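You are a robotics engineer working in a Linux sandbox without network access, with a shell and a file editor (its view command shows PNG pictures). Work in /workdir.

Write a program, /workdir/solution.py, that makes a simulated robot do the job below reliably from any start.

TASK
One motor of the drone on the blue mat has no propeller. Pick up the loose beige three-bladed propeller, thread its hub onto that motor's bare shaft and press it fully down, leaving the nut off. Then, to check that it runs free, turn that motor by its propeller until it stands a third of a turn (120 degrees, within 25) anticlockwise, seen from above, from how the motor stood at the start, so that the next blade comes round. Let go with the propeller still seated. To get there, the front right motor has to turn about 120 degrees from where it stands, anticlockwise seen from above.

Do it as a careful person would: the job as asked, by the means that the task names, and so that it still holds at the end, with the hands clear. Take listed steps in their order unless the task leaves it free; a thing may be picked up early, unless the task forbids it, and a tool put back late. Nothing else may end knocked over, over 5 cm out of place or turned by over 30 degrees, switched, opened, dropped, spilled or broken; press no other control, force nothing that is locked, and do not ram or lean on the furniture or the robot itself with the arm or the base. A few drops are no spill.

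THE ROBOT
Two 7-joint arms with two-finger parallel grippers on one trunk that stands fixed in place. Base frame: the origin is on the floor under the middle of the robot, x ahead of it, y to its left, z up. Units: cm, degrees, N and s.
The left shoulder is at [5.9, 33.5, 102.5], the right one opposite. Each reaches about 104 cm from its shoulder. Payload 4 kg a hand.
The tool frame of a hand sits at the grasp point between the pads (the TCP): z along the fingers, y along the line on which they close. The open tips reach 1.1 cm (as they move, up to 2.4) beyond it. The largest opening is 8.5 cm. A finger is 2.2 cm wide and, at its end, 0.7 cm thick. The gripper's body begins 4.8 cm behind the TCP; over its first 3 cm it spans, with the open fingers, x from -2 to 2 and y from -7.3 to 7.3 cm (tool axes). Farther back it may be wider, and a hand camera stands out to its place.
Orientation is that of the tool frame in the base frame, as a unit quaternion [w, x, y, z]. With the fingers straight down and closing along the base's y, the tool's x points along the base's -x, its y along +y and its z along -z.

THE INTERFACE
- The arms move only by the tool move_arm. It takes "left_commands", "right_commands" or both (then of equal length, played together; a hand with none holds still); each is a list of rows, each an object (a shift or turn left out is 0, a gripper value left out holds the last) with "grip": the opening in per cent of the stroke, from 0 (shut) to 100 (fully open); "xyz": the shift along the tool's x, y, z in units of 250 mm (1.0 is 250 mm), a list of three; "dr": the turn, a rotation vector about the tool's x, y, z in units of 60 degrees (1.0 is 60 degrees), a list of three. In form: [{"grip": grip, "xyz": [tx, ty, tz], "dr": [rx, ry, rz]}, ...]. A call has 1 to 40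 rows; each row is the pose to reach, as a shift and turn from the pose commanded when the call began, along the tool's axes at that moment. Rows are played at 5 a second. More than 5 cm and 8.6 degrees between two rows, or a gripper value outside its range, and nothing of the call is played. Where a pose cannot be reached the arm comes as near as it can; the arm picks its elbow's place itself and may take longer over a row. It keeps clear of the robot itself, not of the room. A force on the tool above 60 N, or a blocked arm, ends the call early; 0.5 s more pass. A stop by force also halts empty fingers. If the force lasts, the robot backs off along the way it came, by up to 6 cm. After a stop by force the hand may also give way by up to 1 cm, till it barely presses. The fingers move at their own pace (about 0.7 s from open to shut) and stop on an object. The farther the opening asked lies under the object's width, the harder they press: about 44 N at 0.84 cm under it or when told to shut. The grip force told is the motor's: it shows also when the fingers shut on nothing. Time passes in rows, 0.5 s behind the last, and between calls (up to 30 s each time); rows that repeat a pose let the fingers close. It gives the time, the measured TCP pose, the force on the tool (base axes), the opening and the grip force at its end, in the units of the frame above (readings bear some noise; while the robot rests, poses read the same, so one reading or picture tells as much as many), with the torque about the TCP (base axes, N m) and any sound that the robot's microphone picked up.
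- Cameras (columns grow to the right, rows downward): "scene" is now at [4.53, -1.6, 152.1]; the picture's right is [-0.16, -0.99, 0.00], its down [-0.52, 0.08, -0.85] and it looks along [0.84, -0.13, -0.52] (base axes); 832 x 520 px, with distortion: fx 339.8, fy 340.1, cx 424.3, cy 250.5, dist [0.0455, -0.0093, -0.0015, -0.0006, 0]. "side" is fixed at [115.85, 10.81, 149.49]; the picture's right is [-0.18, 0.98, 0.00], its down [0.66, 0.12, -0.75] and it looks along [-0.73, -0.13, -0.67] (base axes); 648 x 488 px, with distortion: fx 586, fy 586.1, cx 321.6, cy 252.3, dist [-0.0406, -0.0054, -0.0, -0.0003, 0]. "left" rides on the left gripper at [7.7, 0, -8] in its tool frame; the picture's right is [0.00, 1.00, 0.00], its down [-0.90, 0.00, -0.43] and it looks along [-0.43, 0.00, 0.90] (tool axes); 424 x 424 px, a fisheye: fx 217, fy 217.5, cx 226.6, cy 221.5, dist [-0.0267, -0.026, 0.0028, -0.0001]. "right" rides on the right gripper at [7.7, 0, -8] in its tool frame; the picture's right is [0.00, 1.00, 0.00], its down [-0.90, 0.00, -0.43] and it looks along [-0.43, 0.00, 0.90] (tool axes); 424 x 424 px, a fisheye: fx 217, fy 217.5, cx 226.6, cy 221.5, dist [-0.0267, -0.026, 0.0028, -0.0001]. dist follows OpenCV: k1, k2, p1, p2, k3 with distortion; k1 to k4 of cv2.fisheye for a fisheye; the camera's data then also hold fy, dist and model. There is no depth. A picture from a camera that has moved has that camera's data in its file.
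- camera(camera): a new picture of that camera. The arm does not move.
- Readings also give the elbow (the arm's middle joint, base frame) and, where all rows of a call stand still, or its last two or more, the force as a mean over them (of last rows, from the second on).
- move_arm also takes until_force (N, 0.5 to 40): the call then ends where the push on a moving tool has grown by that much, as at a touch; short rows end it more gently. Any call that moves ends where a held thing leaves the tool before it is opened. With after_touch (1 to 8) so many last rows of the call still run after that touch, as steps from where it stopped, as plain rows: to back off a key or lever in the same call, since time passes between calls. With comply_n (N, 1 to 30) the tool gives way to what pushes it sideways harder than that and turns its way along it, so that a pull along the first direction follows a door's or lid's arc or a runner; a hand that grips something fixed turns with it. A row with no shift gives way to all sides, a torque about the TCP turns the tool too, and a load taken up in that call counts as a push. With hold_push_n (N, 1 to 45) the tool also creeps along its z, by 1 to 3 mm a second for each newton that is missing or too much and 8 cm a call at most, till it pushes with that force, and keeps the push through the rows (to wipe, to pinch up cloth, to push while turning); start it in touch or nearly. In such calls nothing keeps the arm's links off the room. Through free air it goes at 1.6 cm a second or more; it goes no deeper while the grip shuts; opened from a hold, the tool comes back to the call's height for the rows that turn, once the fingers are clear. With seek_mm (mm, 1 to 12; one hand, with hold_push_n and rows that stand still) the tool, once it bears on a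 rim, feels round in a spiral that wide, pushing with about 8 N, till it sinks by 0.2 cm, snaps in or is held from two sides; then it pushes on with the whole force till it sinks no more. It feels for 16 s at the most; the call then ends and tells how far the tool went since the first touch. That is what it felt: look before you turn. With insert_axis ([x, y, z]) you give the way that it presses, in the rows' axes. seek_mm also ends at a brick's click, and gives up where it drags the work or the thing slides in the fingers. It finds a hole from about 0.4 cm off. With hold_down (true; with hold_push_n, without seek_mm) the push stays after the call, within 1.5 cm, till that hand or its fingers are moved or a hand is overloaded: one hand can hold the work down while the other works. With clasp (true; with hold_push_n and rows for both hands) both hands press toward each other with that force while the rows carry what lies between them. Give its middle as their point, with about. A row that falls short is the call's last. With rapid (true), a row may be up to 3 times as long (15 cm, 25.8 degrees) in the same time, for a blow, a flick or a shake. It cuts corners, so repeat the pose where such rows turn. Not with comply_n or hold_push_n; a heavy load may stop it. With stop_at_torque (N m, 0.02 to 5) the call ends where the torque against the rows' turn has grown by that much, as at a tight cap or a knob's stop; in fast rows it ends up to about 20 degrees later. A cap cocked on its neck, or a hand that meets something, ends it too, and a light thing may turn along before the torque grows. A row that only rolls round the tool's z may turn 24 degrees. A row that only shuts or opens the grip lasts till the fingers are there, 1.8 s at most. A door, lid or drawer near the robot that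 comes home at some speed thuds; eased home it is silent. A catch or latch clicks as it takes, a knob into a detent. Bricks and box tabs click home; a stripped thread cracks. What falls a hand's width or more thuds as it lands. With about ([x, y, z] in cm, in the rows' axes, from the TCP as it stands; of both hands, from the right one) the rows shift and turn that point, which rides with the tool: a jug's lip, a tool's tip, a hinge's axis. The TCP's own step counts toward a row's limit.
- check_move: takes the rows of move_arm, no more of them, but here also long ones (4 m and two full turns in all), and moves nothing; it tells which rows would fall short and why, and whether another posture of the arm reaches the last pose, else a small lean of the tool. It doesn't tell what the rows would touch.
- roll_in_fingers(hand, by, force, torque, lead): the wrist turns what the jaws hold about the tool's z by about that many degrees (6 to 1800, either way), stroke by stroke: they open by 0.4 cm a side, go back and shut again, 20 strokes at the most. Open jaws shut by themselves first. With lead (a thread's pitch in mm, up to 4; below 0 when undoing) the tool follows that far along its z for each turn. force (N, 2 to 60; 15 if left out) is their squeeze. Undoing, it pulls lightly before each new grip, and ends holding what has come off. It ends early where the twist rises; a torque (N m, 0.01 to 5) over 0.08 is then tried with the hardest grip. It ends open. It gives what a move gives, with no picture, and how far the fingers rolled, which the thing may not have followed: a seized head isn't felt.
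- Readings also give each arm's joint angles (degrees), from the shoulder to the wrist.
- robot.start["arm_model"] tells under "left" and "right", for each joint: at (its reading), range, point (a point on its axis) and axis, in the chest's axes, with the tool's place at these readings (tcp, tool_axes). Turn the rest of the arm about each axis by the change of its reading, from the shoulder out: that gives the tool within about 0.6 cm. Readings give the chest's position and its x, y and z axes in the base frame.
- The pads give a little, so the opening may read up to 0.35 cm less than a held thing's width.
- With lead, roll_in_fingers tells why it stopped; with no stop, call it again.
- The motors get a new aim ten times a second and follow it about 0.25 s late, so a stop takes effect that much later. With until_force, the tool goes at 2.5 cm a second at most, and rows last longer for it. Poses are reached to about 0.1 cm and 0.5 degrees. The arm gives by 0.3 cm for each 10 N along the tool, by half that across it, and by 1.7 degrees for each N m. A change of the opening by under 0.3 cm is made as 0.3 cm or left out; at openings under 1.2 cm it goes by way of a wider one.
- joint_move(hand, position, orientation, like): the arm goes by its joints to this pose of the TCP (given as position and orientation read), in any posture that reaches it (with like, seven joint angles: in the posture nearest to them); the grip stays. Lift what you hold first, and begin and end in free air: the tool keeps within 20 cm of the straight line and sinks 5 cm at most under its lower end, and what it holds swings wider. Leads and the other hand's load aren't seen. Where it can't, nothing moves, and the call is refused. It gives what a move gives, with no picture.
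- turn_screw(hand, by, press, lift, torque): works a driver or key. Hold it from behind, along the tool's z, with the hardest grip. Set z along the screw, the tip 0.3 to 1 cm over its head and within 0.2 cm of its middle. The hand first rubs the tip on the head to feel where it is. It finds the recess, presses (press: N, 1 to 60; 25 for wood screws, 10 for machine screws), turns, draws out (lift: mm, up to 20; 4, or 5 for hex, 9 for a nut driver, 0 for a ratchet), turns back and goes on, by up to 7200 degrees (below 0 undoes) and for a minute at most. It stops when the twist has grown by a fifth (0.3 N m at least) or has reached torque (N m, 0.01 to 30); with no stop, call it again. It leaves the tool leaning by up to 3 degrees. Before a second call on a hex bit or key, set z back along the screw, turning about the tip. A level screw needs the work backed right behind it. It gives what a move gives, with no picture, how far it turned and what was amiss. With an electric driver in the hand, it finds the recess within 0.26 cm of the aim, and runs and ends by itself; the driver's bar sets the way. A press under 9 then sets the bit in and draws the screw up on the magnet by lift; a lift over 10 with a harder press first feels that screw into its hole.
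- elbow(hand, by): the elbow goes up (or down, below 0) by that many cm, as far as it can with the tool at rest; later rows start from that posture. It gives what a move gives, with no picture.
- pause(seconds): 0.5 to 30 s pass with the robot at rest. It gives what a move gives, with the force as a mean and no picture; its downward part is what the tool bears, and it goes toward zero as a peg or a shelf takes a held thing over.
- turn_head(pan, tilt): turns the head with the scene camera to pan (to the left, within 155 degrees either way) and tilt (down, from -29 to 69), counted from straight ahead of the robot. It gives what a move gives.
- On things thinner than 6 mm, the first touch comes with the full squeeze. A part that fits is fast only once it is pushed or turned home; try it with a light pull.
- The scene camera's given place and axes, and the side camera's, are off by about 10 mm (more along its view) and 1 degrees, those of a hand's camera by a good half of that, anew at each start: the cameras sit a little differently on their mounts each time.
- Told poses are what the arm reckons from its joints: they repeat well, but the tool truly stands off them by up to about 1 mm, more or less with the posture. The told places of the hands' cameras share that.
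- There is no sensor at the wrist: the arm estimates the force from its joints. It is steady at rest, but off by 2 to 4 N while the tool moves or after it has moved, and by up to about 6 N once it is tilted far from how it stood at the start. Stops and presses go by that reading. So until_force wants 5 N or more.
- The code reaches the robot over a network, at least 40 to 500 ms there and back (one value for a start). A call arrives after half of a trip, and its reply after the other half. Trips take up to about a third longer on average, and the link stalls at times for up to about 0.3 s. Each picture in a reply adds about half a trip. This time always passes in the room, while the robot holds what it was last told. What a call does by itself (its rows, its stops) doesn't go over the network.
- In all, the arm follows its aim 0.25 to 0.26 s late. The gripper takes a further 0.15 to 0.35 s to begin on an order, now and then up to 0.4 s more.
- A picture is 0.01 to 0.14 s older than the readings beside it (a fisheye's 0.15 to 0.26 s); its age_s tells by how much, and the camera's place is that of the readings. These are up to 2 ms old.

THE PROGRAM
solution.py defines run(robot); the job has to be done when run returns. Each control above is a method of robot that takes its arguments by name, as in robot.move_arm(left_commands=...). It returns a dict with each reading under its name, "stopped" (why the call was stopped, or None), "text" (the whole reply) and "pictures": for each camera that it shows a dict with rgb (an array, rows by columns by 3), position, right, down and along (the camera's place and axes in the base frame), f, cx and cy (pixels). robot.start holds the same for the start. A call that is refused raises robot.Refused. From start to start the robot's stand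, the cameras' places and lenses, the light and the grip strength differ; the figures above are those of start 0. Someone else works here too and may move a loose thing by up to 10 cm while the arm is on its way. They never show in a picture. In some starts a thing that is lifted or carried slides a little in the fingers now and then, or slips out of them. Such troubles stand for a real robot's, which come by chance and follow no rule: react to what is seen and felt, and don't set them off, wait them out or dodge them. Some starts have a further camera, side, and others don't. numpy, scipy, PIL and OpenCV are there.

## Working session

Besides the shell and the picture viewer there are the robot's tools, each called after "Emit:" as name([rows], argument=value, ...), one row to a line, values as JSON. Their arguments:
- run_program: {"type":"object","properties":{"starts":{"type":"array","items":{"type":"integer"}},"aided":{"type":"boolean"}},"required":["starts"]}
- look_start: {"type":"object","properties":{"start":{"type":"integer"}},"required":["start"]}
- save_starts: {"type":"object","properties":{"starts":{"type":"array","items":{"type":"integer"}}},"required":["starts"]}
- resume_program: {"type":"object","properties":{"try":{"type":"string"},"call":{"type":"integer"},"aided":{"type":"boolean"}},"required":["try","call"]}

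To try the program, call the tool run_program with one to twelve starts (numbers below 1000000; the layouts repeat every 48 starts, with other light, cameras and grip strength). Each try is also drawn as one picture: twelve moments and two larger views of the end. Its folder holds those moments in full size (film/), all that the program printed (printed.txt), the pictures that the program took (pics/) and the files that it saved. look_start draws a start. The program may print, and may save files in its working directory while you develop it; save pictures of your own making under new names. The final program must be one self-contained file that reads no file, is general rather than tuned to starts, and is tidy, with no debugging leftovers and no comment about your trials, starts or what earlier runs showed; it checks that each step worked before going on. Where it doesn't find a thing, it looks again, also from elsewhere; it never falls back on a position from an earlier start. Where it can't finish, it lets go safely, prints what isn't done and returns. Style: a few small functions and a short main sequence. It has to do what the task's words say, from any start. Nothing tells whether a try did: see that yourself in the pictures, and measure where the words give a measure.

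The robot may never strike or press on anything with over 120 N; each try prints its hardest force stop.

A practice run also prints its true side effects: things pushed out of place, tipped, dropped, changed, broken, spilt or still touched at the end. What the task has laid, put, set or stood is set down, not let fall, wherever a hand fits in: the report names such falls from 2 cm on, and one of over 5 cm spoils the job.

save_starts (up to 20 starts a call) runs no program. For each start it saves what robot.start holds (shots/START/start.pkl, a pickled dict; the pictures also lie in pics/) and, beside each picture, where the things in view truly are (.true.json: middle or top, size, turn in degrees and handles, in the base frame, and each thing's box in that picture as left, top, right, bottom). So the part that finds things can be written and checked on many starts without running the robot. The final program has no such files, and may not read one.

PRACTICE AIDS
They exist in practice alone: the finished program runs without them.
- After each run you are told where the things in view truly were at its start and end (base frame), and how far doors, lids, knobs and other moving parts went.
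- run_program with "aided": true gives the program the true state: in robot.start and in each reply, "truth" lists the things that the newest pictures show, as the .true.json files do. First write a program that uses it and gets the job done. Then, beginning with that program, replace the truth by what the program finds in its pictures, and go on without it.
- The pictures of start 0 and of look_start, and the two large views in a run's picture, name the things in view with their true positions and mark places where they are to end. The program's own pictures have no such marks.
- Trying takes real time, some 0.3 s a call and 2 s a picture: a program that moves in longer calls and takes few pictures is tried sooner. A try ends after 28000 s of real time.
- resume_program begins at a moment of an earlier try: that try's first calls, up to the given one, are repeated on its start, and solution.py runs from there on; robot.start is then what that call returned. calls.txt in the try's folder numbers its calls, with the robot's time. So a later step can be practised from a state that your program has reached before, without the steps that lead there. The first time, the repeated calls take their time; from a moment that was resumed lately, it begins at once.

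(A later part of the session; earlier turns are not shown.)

Emit:
run_program(starts=[33,35,37,38], aided=true)

```text
start 33: the program ran to its end; ended at 639 s after 349 calls; force stops 0; side effects: none; picture: runs/044_start33/film.png
truly, at the start (base frame, cm): front right motor middle [75.3, -13.0, 83.1], turned to -0.0 degrees (shut 0.0, open 360.0); propeller middle [62.3, -0.5, 80.4], turned -90.0 degrees; brass insert middle [69.5, 7.0, 82.2], slid to 0.0 (shut 0.0, open 0.5); circuit board middle [70.0, 14.0, 80.6], turned -90.0 degrees; circuit board middle [70.0, 19.0, 80.6], turned -82.0 degrees; printed camera mount middle [69.5, 7.0, 81.2], turned -90.0 degrees; battery pack middle [71.0, 35.0, 82.4], turned -90.0 degrees
truly, at the end (base frame, cm): front right motor middle [75.2, -13.0, 83.1], turned to 173.6 degrees (shut 0.0, open 360.0); propeller middle [74.3, -14.0, 84.2], turned 148.0 degrees; front battery strap middle [84.1, -22.2, 86.5], turned to -0.1 degrees (shut -12.0, open 35.0); rear battery strap middle [86.6, -21.7, 86.5], turned to 0.0 degrees (shut -12.0, open 35.0); propeller nut middle [88.8, -13.3, 84.8], turned -90.0 degrees; racing drone middle [81.8, -22.2, 85.3], turned 117.0 degrees; propeller middle [89.7, -12.6, 84.2], turned -90.0 degrees; rear right motor middle [88.8, -13.3, 83.1], turned to -0.0 degrees (shut 0.0, open 360.0); solder reel middle [79.5, 7.0, 84.3], turned to -0.0 degrees (shut 0.0, open 360.0); brass insert middle [69.5, 7.0, 82.2], slid to 0.0 (shut 0.0, open 0.5); propeller nut middle [74.8, -31.0, 84.8], turned -90.0 degrees; printed camera mount middle [69.5, 7.0, 81.2], turned -90.0 degrees; propeller middle [74.6, -32.4, 84.2], turned -90.0 degrees; solder dispenser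 middle [78.6, 7.0, 82.9], turned -90.0 degrees; front left motor middle [74.8, -31.0, 83.1], turned to -0.0 degrees (shut 0.0, open 360.0); silicone work mat middle [84.7, -22.5, 80.8], turned -90.0 degrees
truly, parts that move: front right motor turns from 0 (shut) to 360 (open) degrees: -0 at the start, -6.5 to 173.6 on the way, 173.6 at the end; brass insert slides from 0 (shut) to 5 (open) mm: 0 at the start, 0 to 0 on the way, 0 at the end; front left motor turns from 0 (shut) to 360 (open) degrees: -0 at the start, -0 to -0 on the way, -0 at the end; solder reel turns from 0 (shut) to 360 (open) degrees: -0 at the start, -0 to -0 on the way, -0 at the end; front battery strap turns from -12 (shut) to 35 (open) degrees: -0 at the start, -0.1 to -0 on the way, -0.1 at the end; rear battery strap turns from -12 (shut) to 35 (open) degrees: 0 at the start, 0 to 0 on the way, 0 at the end; rear right motor turns from 0 (shut) to 360 (open) degrees: -0 at the start, -0 to -0 on the way, -0 at the end; rear left motor turns from 0 (shut) to 360 (open) degrees: -0 at the start, -0 to -0 on the way, -0 at the end
Done: the propeller is seated and the motor has turned by 114 degrees.

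start 35: the program ran to its end; ended at 1065 s after 605 calls; force stops 0; side effects: none; picture: runs/044_start35/film.png
truly, at the start (base frame, cm): front right motor middle [80.3, -3.0, 83.1], turned to -0.0 degrees (shut 0.0, open 360.0)
truly, at the end (base frame, cm): front right motor middle [79.8, -3.1, 83.1], turned to 120.3 degrees (shut 0.0, open 360.0); propeller middle [78.8, -3.9, 84.2], turned 138.0 degrees; front battery strap middle [88.7, -12.3, 86.5], turned to -0.1 degrees (shut -12.0, open 35.0); rear battery strap middle [91.2, -11.7, 86.5], turned to 0.0 degrees (shut -12.0, open 35.0); racing drone middle [86.4, -12.2, 85.3], turned 117.0 degrees; propeller nut middle [93.4, -3.4, 84.8], turned -90.0 degrees; propeller middle [94.3, -2.6, 84.2], turned -90.0 degrees; rear right motor middle [93.4, -3.4, 83.1], turned to 0.0 degrees (shut 0.0, open 360.0); solder reel middle [84.5, 17.0, 84.3], turned to -0.0 degrees (shut 0.0, open 360.0); propeller nut middle [79.4, -21.1, 84.8], turned -90.0 degrees; propeller middle [79.3, -22.5, 84.2], turned -90.0 degrees; printed camera mount middle [74.5, 17.0, 81.2], turned -90.0 degrees; front left motor middle [79.4, -21.1, 83.1], turned to -0.0 degrees (shut 0.0, open 360.0); solder dispenser middle [83.6, 17.0, 82.9], turned -90.0 degrees; silicone work mat middle [89.4, -12.6, 80.8], turned -90.0 degrees; propeller nut middle [98.3, 0.8, 81.0], turned -90.0 degrees
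truly, parts that move: front right motor turns from 0 (shut) to 360 (open) degrees: -0 at the start, -1.2 to 120.3 on the way, 120.3 at the end; front left motor turns from 0 (shut) to 360 (open) degrees: -0 at the start, -0 to -0 on the way, -0 at the end; front battery strap turns from -12 (shut) to 35 (open) degrees: -0 at the start, -0.1 to -0 on the way, -0.1 at the end; rear battery strap turns from -12 (shut) to 35 (open) degrees: 0 at the start, 0 to 0 on the way, 0 at the end; solder reel turns from 0 (shut) to 360 (open) degrees: -0 at the start, -0 to -0 on the way, -0 at the end; rear right motor turns from 0 (shut) to 360 (open) degrees: -0 at the start, -0 to -0 on the way, 0 at the end; rear left motor turns from 0 (shut) to 360 (open) degrees: -0 at the start, -0 to -0 on the way, -0 at the end; inner screw box lid turns from 0 (shut) to 150 (open) degrees: -0 at the start, -0 to -0 on the way, -0 at the end
Done: the propeller is seated and the motor has turned by 122 degrees.

start 37: the program ran to its end; ended at 916 s after 526 calls; force stops 0; side effects: prop fr tipped; picture: runs/044_start37/film.png
truly, at the start (base frame, cm): front right motor middle [75.3, -13.0, 83.1], turned to -0.0 degrees (shut 0.0, open 360.0); propeller middle [62.3, -0.5, 80.4], turned -90.0 degrees; propeller nut middle [74.8, -31.1, 84.8], turned -90.0 degrees
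truly, at the end (base frame, cm): front right motor middle [75.3, -13.0, 83.1], turned to -0.0 degrees (shut 0.0, open 360.0); propeller middle [55.7, -3.4, 80.4], turned -177.0 degrees; brass insert middle [69.5, 7.0, 82.2], slid to 0.0 (shut 0.0, open 0.5); printed camera mount middle [69.5, 7.0, 81.2], turned -90.0 degrees; solder reel middle [79.5, 7.0, 84.3], turned to -0.0 degrees (shut 0.0, open 360.0); front battery strap middle [84.1, -22.3, 86.5], turned to -0.0 degrees (shut -12.0, open 35.0); solder dispenser middle [78.6, 7.0, 82.9], turned -90.0 degrees; propeller nut middle [74.8, -31.1, 84.8], turned -90.0 degrees; racing drone middle [81.8, -22.2, 85.3], turned 116.0 degrees; circuit board middle [70.0, 14.0, 80.6], turned -90.0 degrees; propeller middle [74.6, -32.5, 84.2], turned -90.0 degrees; rear battery strap middle [86.7, -21.7, 86.5], turned to 0.0 degrees (shut -12.0, open 35.0); propeller nut middle [88.9, -13.4, 84.9], turned -90.0 degrees; front left motor middle [74.8, -31.1, 83.1], turned to -0.0 degrees (shut 0.0, open 360.0); propeller middle [89.7, -12.6, 84.2], turned -90.0 degrees; rear right motor middle [88.9, -13.4, 83.1], turned to -0.0 degrees (shut 0.0, open 360.0)
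truly, parts that move: front right motor turns from 0 (shut) to 360 (open) degrees: -0 at the start, -0 to -0 on the way, -0 at the end; brass insert slides from 0 (shut) to 5 (open) mm: 0 at the start, 0 to 0 on the way, 0 at the end; solder reel turns from 0 (shut) to 360 (open) degrees: -0 at the start, -0 to -0 on the way, -0 at the end; front left motor turns from 0 (shut) to 360 (open) degrees: -0 at the start, -0 to -0 on the way, -0 at the end; front battery strap turns from -12 (shut) to 35 (open) degrees: -0 at the start, -0 to -0 on the way, -0 at the end; rear battery strap turns from -12 (shut) to 35 (open) degrees: 0 at the start, 0 to 0 on the way, 0 at the end; rear right motor turns from 0 (shut) to 360 (open) degrees: -0 at the start, -0 to -0 on the way, -0 at the end; rear left motor turns from 0 (shut) to 360 (open) degrees: -0 at the start, -0 to -0 on the way, -0 at the end
Not done: threading the propeller, pressing it down, turning the motor (gave up).

start 38: the program ran to its end; ended at 992 s after 528 calls; force stops 0; side effects: prop fr tipped; picture: runs/044_start38/film.png
truly, at the start (base frame, cm): front right motor middle [75.3, -8.0, 83.1], turned to -0.0 degrees (shut 0.0, open 360.0); propeller middle [62.3, 4.5, 80.4], turned -90.0 degrees
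truly, at the end (base frame, cm): 
truly, parts that move: front right motor turns from 0 (shut) to 360 (open) degrees: -0 at the start, -0 to -0 on the way, -0 at the end; front left motor turns from 0 (shut) to 360 (open) degrees: -0 at the start, -0 to -0 on the way, -0 at the end; front battery strap turns from -12 (shut) to 35 (open) degrees: -0 at the start, -0 to -0 on the way, -0 at the end; rear battery strap turns from -12 (shut) to 35 (open) degrees: 0 at the start, 0 to 0 on the way, 0 at the end; solder reel turns from 0 (shut) to 360 (open) degrees: -0 at the start, -0 to -0 on the way, -0 at the end; rear right motor turns from 0 (shut) to 360 (open) degrees: -0 at the start, -0 to -0 on the way, -0 at the end; rear left motor turns from 0 (shut) to 360 (open) degrees: -0 at the start, -0 to -0 on the way, -0 at the end; brass insert slides from 0 (shut) to 5 (open) mm: 0 at the start, 0 to 0 on the way, 0 at the end
Not done: threading the propeller, pressing it down, turning the motor (gave up).
```

```bash
cd /workdir; dev/lg2.sh 044_start3{3,5,7,8} | cut -c1-170
```

```text
== 044_start33
#15 (-14.3 12.7 -3.2) y3 p-1 r-1 t2 M-0.0 hub1.24 down1.24
 #18 (-21.0 9.9 -3.2) y4 p0 r0 t0 M-0.0 blade6 h-3.2 d-0.3 w1.08 STOP:the held thing left the  down0.0
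FLIPPED
 #23 (-20.6 4.8 -3.3) y-39 p-0 r180 t180 M-0.0 hub1.28 down1.24
 #28 (-20.9 10.2 -3.3) y-44 p-0 r180 tNone MNone blade74 h-3.4 d-0.1 w0.32 STOP:the held thing left the  NOT down0.0
 #33 (-20.4 9.8 -3.3) y-41 p-0 r180 t180 M-0.0 blade77 h-3.3 d-0.2 w0.36 down0.08
 #38 (-16.8 9.6 -3.2) y-6 p1 r-0 t0 M-0.0 hub0.0 down0.0
 #43 (-16.7 9.6 -3.2) y-6 p0 r0 t0 M-0.0 hub1.2
DROPPED down0.0 [m0.46]
 #53 (-4.0 0.3 -1.7) y-33 p-26 r1 t26 M0.0 blade-30 h0.8 d-0.7 free w0.0 down0.0 [m0.41]
 #62 (-3.9 0.0 -2.5) y-37 p1 r-1 t1 M39.4 blade85 h-2.4 d-0.4 w0.12 down0.12
 #67 (-14.8 2.3 -3.2) y-66 p-1 r1 t0 M39.4 hub1.2 STOP:the held thing left the 
DROPPED down0.0 [m0.4]
 #77 (-6.8 0.4 -2.7) y-34 p-6 r-1 t7 M39.4 hub1.24 lowered(0.0 0.1 1.1) togo137.75 pushed togo6.18
== 044_start35
#15 (-14.3 12.7 -3.2) y3 p-2 r1 t2 M-0.0 hub1.25 down1.25
 #18 (-20.9 9.4 -3.1) y4 p0 r0 t0 M-0.0 blade6 h-3.1 d-0.3 w0.16 down0.19
FLIPPED
 #23 (-20.1 5.6 -3.2) y43 p0 r-180 t180 M-0.0 blade41 h-3.3 d-0.1 w0.19 STOP:the held thing left the  NOT down0.0
 #28 (-19.7 4.8 -3.3) y48 p-0 r-179 t180 M-0.0 hub1.25 down1.25
 #33 (-20.5 9.3 -3.2) y43 p1 r179 t180 M-0.0 blade41 h-3.3 d-0.1 w0.0 down0.0
 #38 (-20.2 8.7 -3.2) y46 p0 r180 t180 M-0.0 blade44 h-3.3 d-0.1 w0.19 STOP:the held thing left the  NOT down0.0
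 #43 (-20.0 7.7 -3.2) y50 p0 r-180 t180 M-0.0 blade48 h-3.3 d-0.1 w0.0 down0.0
 #48 (-19.6 7.2 -3.2) y53 p0 r-180 t180 M-0.0 blade51 h-3.3 d-0.2 w0.29 STOP:the held thing left the  down0.0
 #53 (-21.8 7.8 -3.3) y40 p0 r-180 t180 M-0.0 blade38 h-3.3 d-0.1 w0.16 STOP:the held thing left the  NOT down0.0
 #58 (-21.5 7.3 -3.3) y42 p0 r-180 t180 M-0.0 blade40 h-3.3 d0.7 w0.0 down0.0
 #63 (-21.5 7.3 -3.2) y42 p0 r-180 t180 M-0.0 blade40 h-3.3 d-0.1 w0.16 STOP:the held thing left the  NOT down0.0
 #68 (-21.3 6.8 -3.2) y45 p0 r-180 t180 M-0.0 blade43 h-3.3 d-0.1 w0.29 down0.08
 #73 (-19.4 5.1 -3.1) y-45 p-0 r0 t0 M-0.0 hub1.25
DROPPED down0.0 [m0.29]
 #87 (-1.6 0.4 0.3) y-18 p-69 r5 t70 M0.0 blade-12 h5.5 d-0.8 free w0.24 down0.13
 #92 (-8.1 7.6 -2.7) y-3 p-4 r-0 t5 M-0.0 hub1.2
DROPPED down0.0 [m0.49]
 #106 (-3.0 -2.6 -2.1) y-3 p-12 r-1 t11 M-0.0 blade-121 h-2.5 d-0.3 w0.24 STOP:the held thing left the  NOT down0.0 [m0.42]
 #115 (-1.8 -2.3 -1.6) y-5 p-11 r8 t14 M-0.0 blade-3 h-0.4 d-0.9 free w0.51 down0.13
 #120 (-9.4 -1.6 -2.7) y-21 p-10 r4 t10 M-0.0 hub1.25 STOP:the held thing left the  down0.0
 #125 (-9.8 -1.6 -2.9) y-17 p-10 r-1 t10 M-0.0 hub1.25 lowered(-0.1 0.0 2.4) lowered(-0.1 0.0 2.2) lowered(-0.1 0.0 2.3) lowered(-0.0 -0.0 2.2) lowered(0.0 0.0 1.0) togo1
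== 044_start37
#15 (-14.3 12.7 -3.1) y3 p-1 r-0 t2 M-0.0 hub1.24 down1.24
 #18 (-20.9 9.8 -3.1) y2 p0 r-1 t0 M-0.0 blade4 h-3.0 d-0.5 w0.16 down0.2
FLIPPED
 #23 (-20.1 6.5 -3.3) y44 p-0 r181 t180 M-0.0 blade42 h-3.3 d-0.2 w0.16 STOP:the held thing left the  NOT down0.0
 #28 (-19.9 5.7 -3.2) y46 p0 r181 t180 M-0.0 hub1.2 down1.2
 #33 (-20.9 9.7 -3.2) y38 p-0 r182 t180 M-0.0 blade36 h-3.2 d-0.3 w0.2 STOP:the held thing left the  NOT down0.0
 #38 (-21.1 9.5 -3.2) y37 p-0 r181 t180 M-0.0 blade35 h-3.3 d-0.2 w0.28 STOP:the held thing left the  NOT down0.0
 #43 (-22.3 9.6 -3.3) y34 p-0 r181 t180 M-0.0 blade32 h-3.3 d-0.2 STOP:the held thing left the  w0.0 down0.0
 #48 (-22.3 9.2 -3.2) y36 p-0 r181 t180 M-0.0 blade34 h-3.2 d-0.2 w0.2 STOP:the held thing left the  NOT down0.0
 #53 (-22.2 8.5 -3.2) y39 p0 r-180 t180 M-0.0 blade38 h-3.3 d-0.2 w0.2 STOP:the held thing left the  NOT down0.0
 #58 (-21.2 7.0 -3.1) y52 p0 r-180 t180 M-0.0 blade50 h-3.2 d-0.3 w0.0 down0.0
 #63 (-21.1 6.8 -3.2) y48 p-0 r181 t180 M-0.0 blade46 h-3.3 d-0.2 w0.28 STOP:the held thing left the  NOT down0.0
 #68 (-20.1 5.5 -3.3) y58 p-1 r-179 t180 M-0.0 hub1.24 down1.24
 #73 (-21.0 9.7 -3.2) y52 p-0 r-179 t180 M-0.0 blade50 h-3.3 d-0.2 w0.24 STOP:the held thing left the  NOT down0.0
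 #78 (-20.6 8.9 -3.3) y55 p-1 r182 t180 M-0.0 blade53 h-3.3 d-0.2 w0.0 down0.0
 #83 (-20.3 8.6 -3.2) y53 p-0 r-179 t180 M-0.0 blade51 h-3.3 d-0.2 w0.24 STOP:the held thing left the  NOT down0.0
 #88 (-19.2 7.4 -3.2) y-54 p0 r180 t180 M-0.0 blade64 h-3.3 d-0.2 w0.24 STOP:the held thing left the  NOT down0.0
 #93 (-18.6 6.7 -3.1) y-50 p0 r180 t180 M-0.0 blade68 h-3.2 d-0.3 w0.0 down0.0
 #98 (-18.1 6.4 -3.2) y-48 p0 r180 tNone MNone hub1.24 down1.24
 #103 (-21.0 10.0 -3.2) y-54 p0 r-180 tNone MNone blade64 h-3.3 d-0.2 STOP:the held thing left the  w0.0 down0.0
 #108 (-20.0 9.2 -3.2) y-44 p-0 r-180 tNone MNone blade74 h-3.3 d-0.2 w0.24 STOP:the held thing left the  NOT down0.0
 #113 (-18.4 8.5 -3.1) y-33 p0 r180 t180 M-0.0 blade-35 h-3.2 d-0.2 w0.28 STOP:the held thing left the  NOT down0.0
UNFINISHED
== 044_start38
#15 (-14.3 12.8 -3.1) y3 p-1 r-0 t2 M-0.0 hub1.21 down1.21
 #18 (-20.6 9.5 -3.1) y1 p0 r0 t0 M-0.0 blade3 h-3.1 d-0.5 w0.15 down0.15
FLIPPED
 #23 (-19.5 5.4 -3.2) y47 p1 r180 t180 M-0.0 hub1.21 down1.21
 #28 (-20.6 9.4 -3.2) y38 p1 r181 t180 M-0.0 blade37 h-3.3 d-0.3 w0.19 STOP:the held thing left the  NOT down0.0
 #33 (-19.8 8.0 -3.2) y50 p1 r180 t180 M-0.0 blade49 h-3.3 d-0.3 w0.19 STOP:the held thing left the  NOT down0.0
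 #38 (-19.3 7.3 -3.2) y54 p0 r-180 t180 M-0.0 blade52 h-3.2 d-0.4 w0.15 STOP:the held thing left the  NOT down0.0
 #43 (-19.6 6.9 -3.2) y54 p0 r-179 t180 M-0.0 blade52 h-3.3 d-0.4 w0.19 STOP:the held thing left the  NOT down0.0
 #48 (-18.8 5.8 -3.2) y-55 p1 r180 t180 M-0.0 hub1.21 down1.21
 #53 (-20.6 9.7 -3.2) y57 p1 r-180 t180 M-0.0 blade55 h-3.3 d-0.3 w0.28 STOP:the held thing left the  NOT down0.0
 #58 (-20.6 8.7 -3.2) y61 p1 r-179 t180 M-0.0 blade59 h-3.3 d-0.3 w0.25 STOP:the held thing left the  NOT down0.0
 #63 (-20.7 8.5 -3.2) y60 p0 r181 t180 M-0.0 blade58 h-3.3 d-0.3 w0.25 STOP:the held thing left the  NOT down0.0
 #68 (-22.5 7.8 -3.1) y56 p0 r-180 t180 M-0.0 blade54 h-3.2 d-0.4 w0.12 STOP:the held thing left the  NOT down0.0
 #73 (-22.1 7.1 -3.2) y59 p0 r-179 t180 M-0.0 blade57 h-3.3 d-0.4 w0.0 down0.0
 #78 (-22.0 6.6 -3.3) y62 p0 r-179 t180 M-0.0 blade60 h-3.4 d-0.2 w0.25 STOP:the held thing left the  NOT down0.0
 #83 (-21.7 5.9 -3.2) y-53 p1 r180 t180 M-0.0 blade65 h-3.2 d-0.4 w0.28 STOP:the held thing left the  NOT down0.0
 #88 (-22.2 5.0 -3.1) y64 p0 r-180 t180 M-0.0 hub1.21 down1.21
 #93 (-20.6 9.4 -3.2) y58 p0 r-180 t180 M-0.0 blade56 h-3.3 d-0.3 w0.19 STOP:the held thing left the  NOT down0.0
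 #98 (-20.1 8.3 -3.2) y-53 p1 r180 t180 M-0.0 blade65 h-3.2 d-0.5 w0.25 STOP:the held thing left the  NOT down0.0
 #103 (-20.3 7.4 -3.1) y-52 p1 r180 t180 M-0.0 blade66 h-3.2 d-0.5 w0.0 down0.0
 #108 (-19.8 6.9 -3.1) y-53 p1 r180 tNone MNone blade65 h-3.1 d-0.5 w0.25 STOP:the held thing left the  NOT down0.0
 #113 (-19.4 6.1 -3.2) y-53 p1 r180 t180 M-0.0 blade65 h-3.2 d-0.4 STOP:the held thing left the  w0.0 down0.0
UNFINISHED
```

```bash
cd /workdir; ls; ls dev; wc -l dev/main.py; cat dev/final.sh; sed -n 1,420p dev/main.py
```

```text
__pycache__
dev
pics
runs
shots
solution.py
start0
tab.py
X005.pkl
ba.py
cam.py
dbg.py
e1.py
e10.py
e2.py
e3.py
e4.py
e5.py
e6.py
e7.py
e8.py
e9.py
exp_drag.py
exp_inv.py
exp_press.py
final.sh
lg.sh
lg2.sh
lib.py
main.py
main_020.py
main_022.py
main_030.py
main_034.py
main_038.py
main_042.py
mont.py
ok_020.py
sol_022.py
t1.py
t2.py
t3.py
trouble.py
trouble2.py
vis.py
vw.py
x1.py
810 dev/main.py
#!/bin/bash
# strip the logging and write the deliverable
grep -v '^\s*log(\|# log$' /workdir/dev/main.py > /workdir/solution.py
python3 -m py_compile /workdir/solution.py && awk 'length > 120 {print FILENAME": "FNR": "length}' /workdir/solution.py; wc -l /workdir/solution.py
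"""Thread the loose propeller onto the drone's bare motor, press it home and turn it a third of a turn.

The right hand does the work. It leans forward so that its camera looks straight down on the
fingertips. Lengths are in cm and angles in degrees, in the base frame.
"""
import contextlib
import itertools

import cv2
import numpy as np
from scipy.ndimage import map_coordinates
from scipy.optimize import differential_evolution, least_squares, minimize
from scipy.spatial.transform import Rotation

UP = np.array([0, 0, 1.0])
SHOULDER = np.array([5.9, -33.5, 102.5])
POSTURE = [25, 25, -13, 77, 16, 51, -23]  # joint angles that leave the arm room to all sides
TIP = np.array([-1.1, 0, 2.35])  # lower corner of the shut fingertips, in the tool frame
MOUNT = np.array([[0, 1, 0], [-.903, 0, -.43], [-.43, 0, .903]])  # camera axes from tool axes
TILT = 35  # lean of the hand at which its camera is straight over the fingertips
CLEAR = 13.0  # height over the bench at which the fingertips pass over the drone
BELL = 3.0  # top of the motor's bell over the bench
ON_TIP, SEATED = 2.3, 0.8  # the hub over the bell: resting on the shaft's end, and home
FLATS = 22  # the hand's heading from a blade's at which the pads lie flat on the hub
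GOAL = 120


class Unfinished(Exception):
    """A step that could not be done."""


# ---------------------------------------------------------------- geometry

def heading(angle):
    angle = np.radians(angle)
    return np.stack([np.cos(angle), np.sin(angle), 0 * angle], -1)


def bearing(vector):
    return np.degrees(np.arctan2(vector[1], vector[0]))


def wrap(angle, period):
    return (angle + period / 2) % period - period / 2


def turned(yaw, pitch=0, roll=0):
    return Rotation.from_euler('ZYX', [yaw, pitch, roll], degrees=True).as_matrix()


def angles(frame):
    return Rotation.from_matrix(frame).as_euler('ZYX', degrees=True)


def inverted(pose):
    return turned(*pose[3:])[2, 2] < 0


def upright(pose):
    """The propeller's axes, with z upwards whichever way up it lies."""
    return turned(*pose[3:]) @ turned(0, 0, 180 * inverted(pose))


def slant(pose):
    return np.degrees(np.arccos(min(upright(pose)[2, 2], 1)))


def apart(a, b):
    return np.linalg.norm(a[:2] - b[:2])


def lean(yaw, tilt=TILT, roll=0):
    """Tool axes with the fingers leaning from straight down towards yaw, the camera ahead."""
    return turned(yaw, -tilt, 180) @ turned(roll)


def propeller_outline():
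    """Points on the propeller's edge, and the outward normals there."""
    def blade_edge(across, height):
        r, stations = np.linspace(.9, 6.3, 28), [.9, 1.3, 2.2, 3, 4, 5, 6.3]
        return np.c_[r, np.interp(r, stations, across), np.interp(r, stations, height)]

    right = blade_edge([-.31, -.48, -.71, -.69, -.56, -.38, -.16], [-.26, -.3, -.36, -.3, -.2, -.09, .02])
    left = blade_edge([.35, .49, .68, .74, .72, .67, .52], [.22, .29, .31, .32, .28, .25, .21])
    hub, bore = heading(np.arange(30, 91, 10)), heading(np.arange(0, 120, 15))
    points = np.vstack([right, left, [[6.52, y, .11] for y in (0, .1, .2, .3)], .675 * hub, .22 * bore])
    normals = np.vstack([[[0, -1, 0]] * 28, [[0, 1, 0]] * 28, [[1, 0, 0]] * 4, hub, -bore])
    return [np.vstack([a @ turned(k).T for k in (0, 120, 240)]) for a in (points, normals)]


def bell_pattern():
    """Points on top of a bare motor, and how bright they are: a rim and six pairs of spokes."""
    x, y = np.mgrid[-1.3:1.31:.05, -1.3:1.31:.05].reshape(2, -1)
    r = np.hypot(x, y)
    across = abs(r * np.sin(wrap(np.arctan2(y, x), np.pi / 3)))
    bright = np.exp(-(np.minimum(abs(across - .215), abs(r - 1.27)) / .11) ** 2)
    keep = (r > .5) & (r < 1.3)
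    return np.c_[x, y, 0 * x][keep], bright[keep]


EDGE, OUTWARD = propeller_outline()
AHEAD = (abs(EDGE[:, 1]) < .45) | (EDGE[:, 0] > 2.2)  # the part of it that the fingers never hide
RIBS = np.array([[turned(k) @ [r, .02 * r + beside, 0] for k in (0, 120, 240) for r in np.linspace(1, 6.2, 12)]
                 for beside in (0, -1.1, 1.1)])  # along the middle of each blade, and to both sides of it
SPOKES, SHINE = bell_pattern()
SPOKE_TURNS = np.arange(0, 60, 10)


# ---------------------------------------------------------------- the robot

class View:
    """A fisheye picture, with layers that bring out the propeller, bare metal and the mat."""

    def __init__(self, picture, correction):
        self.picture = picture
        rgb = picture['rgb'].astype(np.float32)
        self.pale = cv2.GaussianBlur(rgb[..., :2].min(2), (0, 0), .7)
        self.metal = cv2.GaussianBlur(np.log(rgb.min(2) + 10), (0, 0), .5)
        self.grey = 255 * (rgb.mean(2) / 255) ** .6
        self.blue = np.float32((rgb[..., 2] > 1.4 * rgb[..., 0] + 20) & (rgb[..., 1] > rgb[..., 0]))
        self.focal = np.array([picture['f'], picture['fy']])
        self.centre = np.array([picture['cx'], picture['cy']])
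        self.place(correction)

    def place(self, correction):
        axes = np.column_stack([self.picture[k] for k in ('right', 'down', 'along')])
        self.origin = self.picture['position'] + axes @ MOUNT @ correction[:3]
        self.axes = axes @ Rotation.from_rotvec(correction[3:]).as_matrix()

    def stretch(self, angle):
        return np.polyval([*self.picture['dist'][3::-1], 1], angle ** 2)

    def pixels(self, points):
        local = (points - self.origin) @ self.axes
        r = np.linalg.norm(local[..., :2], axis=-1, keepdims=True) + 1e-9
        angle = np.minimum(np.arctan2(r, local[..., 2:]), 1.3)
        return self.centre + self.focal * local[..., :2] * angle * self.stretch(angle) / r

    def rays(self, pixels):
        flat = (pixels - self.centre) / self.focal
        angle = r = np.linalg.norm(flat, axis=-1, keepdims=True) + 1e-9
        for _ in range(8):
            angle = r / self.stretch(angle)
        return np.c_[flat * np.sin(angle) / r, np.cos(angle)] @ self.axes.T

    def sample(self, layer, points):
        pixels = self.pixels(points)
        return map_coordinates(layer, [pixels[..., 1], pixels[..., 0]], order=1)


class Hand:
    """One arm, steered by the lower corner of its fingertips."""

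    def __init__(self, robot, side):
        self.robot, self.side, self.correction, self.snaps = robot, side, np.zeros(6), 0
        self.read(robot.start)

    def read(self, reply):
        w, x, y, z = reply[self.side + '_orientation']
        self.axes = Rotation.from_quat([x, y, z, w]).as_matrix()
        self.tcp = np.array(reply[self.side + '_position'])
        self.tip = self.tcp + self.axes @ TIP
        self.width, self.stopped = reply[self.side + '_width'], reply['stopped']
        self.squeezing = reply[self.side + '_finger_force'] > 5
        self.snaps += 'snap' in reply['text']

    def row(self, tip, axes):
        return {'xyz': list(self.axes.T @ (tip - axes @ TIP - self.tcp) / 25),
                'dr': list(Rotation.from_matrix(self.axes.T @ axes).as_rotvec(degrees=True) / 60)}

    def follow(self, poses, grip=None, **stops):
        """Play a list of (tip, axes), until something stops it."""
        for first in range(0, len(poses), 40):
            rows = [self.row(*pose) | ({} if grip is None else {'grip': grip}) for pose in poses[first:first + 40]]
            self.read(self.robot.move_arm(**{self.side + '_commands': rows}, **stops))
            if self.stopped or np.linalg.norm(self.tip - poses[first + len(rows) - 1][0]) > 1.2:
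                break

    def go(self, tip, axes=None, grip=None, step=3.0, rest=2, **stops):
        way = np.asarray(tip) - self.tip
        turn = Rotation.from_matrix(np.eye(3) if axes is None else self.axes.T @ axes).as_rotvec()
        count = int(max(np.linalg.norm(way) / step, np.degrees(np.linalg.norm(turn)) / 7)) + 1
        poses = [(self.tip + k * way, self.axes @ Rotation.from_rotvec(k * turn).as_matrix())
                 for k in np.arange(1, count + 1) / count]
        self.follow(poses + poses[-1:] * rest, grip, **stops)

    def shift(self, way, **options):
        self.go(self.tip + way, **options)

    def rise(self, height):
        if self.tip[2] < height - .2:
            self.shift((height - self.tip[2]) * UP, step=1.5, rest=0)

    def swing(self, tip, axes):
        """Go through free air, by the joints if possible, so as to arrive in an easy posture."""
        x, y, z, w = Rotation.from_matrix(axes).as_quat()
        with contextlib.suppress(self.robot.Refused):
            self.read(self.robot.joint_move(hand=self.side, position=list(tip - axes @ TIP),
                                            orientation=[w, x, y, z], like=POSTURE))
        self.go(tip, axes, rest=0)

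    def grip(self, opening):
        self.shift(0 * UP, grip=opening)

    def look(self, tip=None, axes=None):
        if tip is not None:
            self.go(tip, axes)
        return View(self.robot.camera(camera=self.side)['pictures'][self.side], self.correction)

    def holds_hub(self):
        return 1.0 < self.width < 1.55


class Motor:
    """The middle of the bare motor's top, the drone's outline from there, and its turn since it was first seen."""

    def __init__(self, pose, drone):
        self.top, self.spokes, self.drone, self.turn, self.lost = pose[:3], pose[3], drone, 0.0, False

    def note(self, pose, expected=0.0):
        """Take in a new sighting. The spokes repeat, so the turn nearest to the expected one is counted."""
        if apart(pose, self.top) < 3:
            expected += wrap(pose[3] - self.spokes - expected, 60)
        self.top, self.spokes, self.turn, self.lost = pose[:3], pose[3], self.turn + expected, False


def facing(point):
    """The hand's easiest heading at a point."""
    return bearing(point[:3] - SHOULDER) - 8


# ---------------------------------------------------------------- seeing

def grid(centre, half, cell):
    """Points of a level square; rows run along x and columns along y."""
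    steps = np.arange(-round(half / cell), round(half / cell) + 1) * cell
    return centre + np.dstack([*np.meshgrid(steps, steps, indexing='ij'), np.zeros((len(steps),) * 2)])


def shared_features(views, centre):
    """For each pair of views, the pixels at which both show the same details near centre."""
    cell, found, pairs = .1, [], []
    plane = grid(centre, 24, cell)
    for view in views:
        keys, marks = cv2.SIFT_create(contrastThreshold=.015).detectAndCompute(
            np.uint8(view.sample(view.grey, plane)), None)
        if len(keys) > 10:
            pixels = view.pixels(plane[0, 0] + cell * np.array([[k.pt[1], k.pt[0], 0] for k in keys]))
            keep = np.linalg.norm(pixels - view.centre, axis=1) < 185
            found.append((view, pixels[keep], marks[keep]))
    for (a, pixels_a, marks_a), (b, pixels_b, marks_b) in itertools.combinations(found, 2):
        good = [m[0] for m in cv2.BFMatcher().knnMatch(marks_a, marks_b, k=2)
                if len(m) == 2 and m[0].distance < .7 * m[1].distance]
        if len(good) > 5:
            pairs.append((a, pixels_a[[m.queryIdx for m in good]], b, pixels_b[[m.trainIdx for m in good]]))
    return pairs


def crossing(a, pixels_a, b, pixels_b):
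    """By how many pixels matched rays miss each other, and at what height they pass."""
    ray_a, ray_b, base = a.rays(pixels_a), b.rays(pixels_b), b.origin - a.origin
    normal = np.cross(ray_a, ray_b)
    miss = a.focal[0] * normal @ base / np.linalg.norm(np.c_[np.cross(base, ray_a), np.cross(base, ray_b)], axis=1)
    depth = (np.cross(base, ray_b) * normal).sum(1) / (normal ** 2).sum(1)
    return miss, a.origin[2] + depth * ray_a[:, 2]


def bench_height(pairs):
    miss, height = np.hstack([crossing(*pair) for pair in pairs])
    return np.median(height[abs(miss) < 3])


def calibrate(views, pairs):
    """The error of the camera's mount that makes matched rays meet."""
    def misses(correction):
        for view in views:
            view.place(correction)
        return np.hstack([crossing(*pair)[0] for pair in pairs])

    correction = np.zeros(6)
    for scale in (2, .4):
        correction = least_squares(misses, correction, loss='cauchy', f_scale=scale).x
    return correction, np.median(abs(misses(correction)))


def likeness(image, points, values, turns, cell):
    """Correlation of a plan image with a pattern, for each of the given turns of it."""
    half, scores = int(abs(points).max() * 1.1 / cell) + 1, []
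    for turn in turns:
        total, count = np.zeros((2, 2 * half + 1, 2 * half + 1), np.float32)
        cells = tuple(np.int32(np.round((points @ turned(turn).T)[:, :2].T / cell)) + half)
        np.add.at(total, cells, values)
        np.add.at(count, cells, 1)
        score = cv2.matchTemplate(np.pad(image, half), total / np.maximum(count, 1),
                                  cv2.TM_CCOEFF_NORMED, mask=np.float32(count > 0))
        scores.append(cv2.dilate(np.where(abs(score) < .999, score, 0), np.ones((3, 3))))
    return np.array(scores)


def peaks(scores, plane, turns, count, least):
    """The best few separate matches, as (x, y, z, turn)."""
    best, found = scores.max(0), []
    while len(found) < count and best.max() > least:
        cell = np.unravel_index(best.argmax(), best.shape)
        found.append(np.r_[plane[cell], turns[scores[:, cell[0], cell[1]].argmax()]])
        log('peak', found[-1], best.max())
        best[np.linalg.norm(plane - plane[cell], axis=2) < 3] = -1
    return found


def best_of(fits):
    """The (score, pose) with the highest score."""
    return max(fits, key=lambda fit: fit[0], default=(0, None))


def climb(score, pose, steps):
    """Raise score(pose) by varying the entries that have a step; returns the score and the pose."""
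    moves = np.diag(steps)[np.nonzero(steps)]
    simplex = np.vstack([np.zeros(len(moves)), np.eye(len(moves))])
    best = minimize(lambda x: -score(pose + x @ moves), simplex[0], method='Nelder-Mead',
                    options={'initial_simplex': simplex, 'xatol': .01, 'fatol': .01})
    return -best.fun, pose + best.x @ moves


def fit_propeller(views, guesses, steps, part=slice(None), gaps=(.25, .08)):
    """Contrast across the outline, and the pose (x, y, z, yaw, pitch, roll) where it is highest."""
    def contrast(pose):
        sides = (EDGE + np.multiply.outer([-gap, gap], OUTWARD))[:, part] @ turned(*pose[3:]).T + pose[:3]
        return np.mean([np.subtract(*view.sample(view.pale, sides)) for view in views])

    fits = []
    for pose in guesses:
        for gap in gaps:
            score, pose = climb(contrast, pose, steps)
        fits.append((score, pose))
    return best_of(fits)


def search_propeller(views, place):
    """Contrast of the blades with their flanks, and the pose in any attitude over place where it is highest."""
    def cost(poses):
        frames = Rotation.from_euler('ZYX', poses[3:].T, degrees=True).as_matrix()
        points = np.einsum('nij,spj->snpi', frames, RIBS) + poses[:3].T[:, None]
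        seen = np.array([view.sample(view.pale, points) for view in views])
        return -np.clip(seen[:, 0] - seen[:, 1:].max(1), -10, 50).mean((0, 2))

    bounds = [*zip(place - [2.5, 2.5, 1], place + [2.5, 2.5, 6]), (-70, 70), (-60, 60), (-60, 60)]
    fits = [differential_evolution(cost, bounds, maxiter=80, popsize=40, recombination=.9, seed=seed,
                                   polish=False, updating='deferred', vectorized=True) for seed in range(3)]
    return best_of((-fit.fun, fit.x) for fit in fits)


def spoke_match(view, pose, cover=None):
    """Correlation with a motor's top at (x, y, z, turn), leaving out what a propeller at cover hides."""
    points = SPOKES @ turned(pose[3]).T + pose[:3]
    shown = np.ones(len(points), bool)
    if cover is not None:
        above = points + (view.origin - points) * SEATED / (view.origin[2] - pose[2]) - cover[:3]
        r, side = np.linalg.norm(above[:, :2], axis=1), np.radians(wrap(bearing(above.T) - cover[3], 120))
        shown = (r > .8) & (abs(r * np.sin(side)) > .5) & (np.linalg.norm(SPOKES, axis=1) < 1.12)
    return np.corrcoef(view.sample(view.metal, points[shown]) + 1e-6 * SHINE[shown], SHINE[shown])[0, 1]


def fit_motor(views, place, steps=(.1, .1, .2, 4), cover=None):
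    """The best match with a motor's top near place, and its pose."""
    def match(pose):
        return np.mean([spoke_match(view, pose, cover) for view in views])

    return best_of(climb(match, np.r_[place, turn], steps) for turn in SPOKE_TURNS)


def search_motor(views, place):
    """The best match with a motor's top within 3 cm of place, and its pose."""
    plane = grid(place, 3, .1)
    scores = np.mean([likeness(view.sample(view.metal, plane), SPOKES, SHINE, SPOKE_TURNS, .1) for view in views], 0)
    return best_of(fit_motor(views, guess[:3]) for guess in [place, *peaks(scores, plane, SPOKE_TURNS, 1, .2)])


def mat_area(view, plane):
    """Which cells of the plane are blue, and which lie within the outline of the large blue patches."""
    blue = np.uint8(view.sample(view.blue, plane) > .5)
    patches = cv2.findContours(cv2.morphologyEx(blue, cv2.MORPH_OPEN, np.ones((5, 5))),
                               cv2.RETR_EXTERNAL, cv2.CHAIN_APPROX_SIMPLE)[0]
    cell = plane[1, 0, 0] - plane[0, 0, 0]
    large = [patch for patch in patches if cv2.contourArea(patch) * cell ** 2 > 40]
    inside = np.zeros_like(blue)
    if large:
        cv2.fillConvexPoly(inside, cv2.convexHull(np.vstack(large)), 1)
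    return blue > 0, inside > 0


def spot_motor(views, centre):
    """The likeliest places of a bare motor: spokes on the mat, with no blades hiding the mat round them."""
    cell, scores = .1, []
    plane = grid(centre + BELL * UP, 22, cell)
    ring = np.float32(abs(np.linalg.norm(grid(0 * UP, 5.5, cell), axis=2) - 4.15) < 1.35)
    for view in views:
        blue, inside = mat_area(view, plane)
        hidden, whole = (cv2.filter2D(np.float32(cells), -1, ring) for cells in (inside & ~blue, inside))
        bare = inside & (cv2.blur(np.float32(blue), (15, 15)) < .2) & (hidden < .13 * whole)
        scores.append(bare * likeness(view.sample(view.metal, plane), SPOKES, SHINE, SPOKE_TURNS, cell))
    return peaks(np.sort(scores, axis=0)[-3:].mean(0), plane, SPOKE_TURNS, 2, .15)


def spot_propeller(views, centre, half):
    """The likeliest poses of a propeller that lies at the height of centre."""
    cell, turns = .2, np.arange(0, 120, 5)
    plane = grid(centre, half, cell)
    points, values = np.vstack([EDGE - .3 * OUTWARD, EDGE + .45 * OUTWARD]), np.repeat([1, 0], len(EDGE))
    scores = [likeness(view.sample(view.pale, plane), points, values, turns, cell) for view in views]
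    return [np.r_[peak, 0, 0] for peak in peaks(np.mean(scores, 0), plane, turns, 3, .3)]


# ---------------------------------------------------------------- finding things

def find_mat(hand):
    """The middle of the blue mat, at the height of the bench."""
    hand.swing([54, -10, 107], lean(20, 28))
    for across in (-8, 12, -28):
        views = [hand.look([60, across + side, 104], lean(20, 28)) for side in (7, -7)]
```

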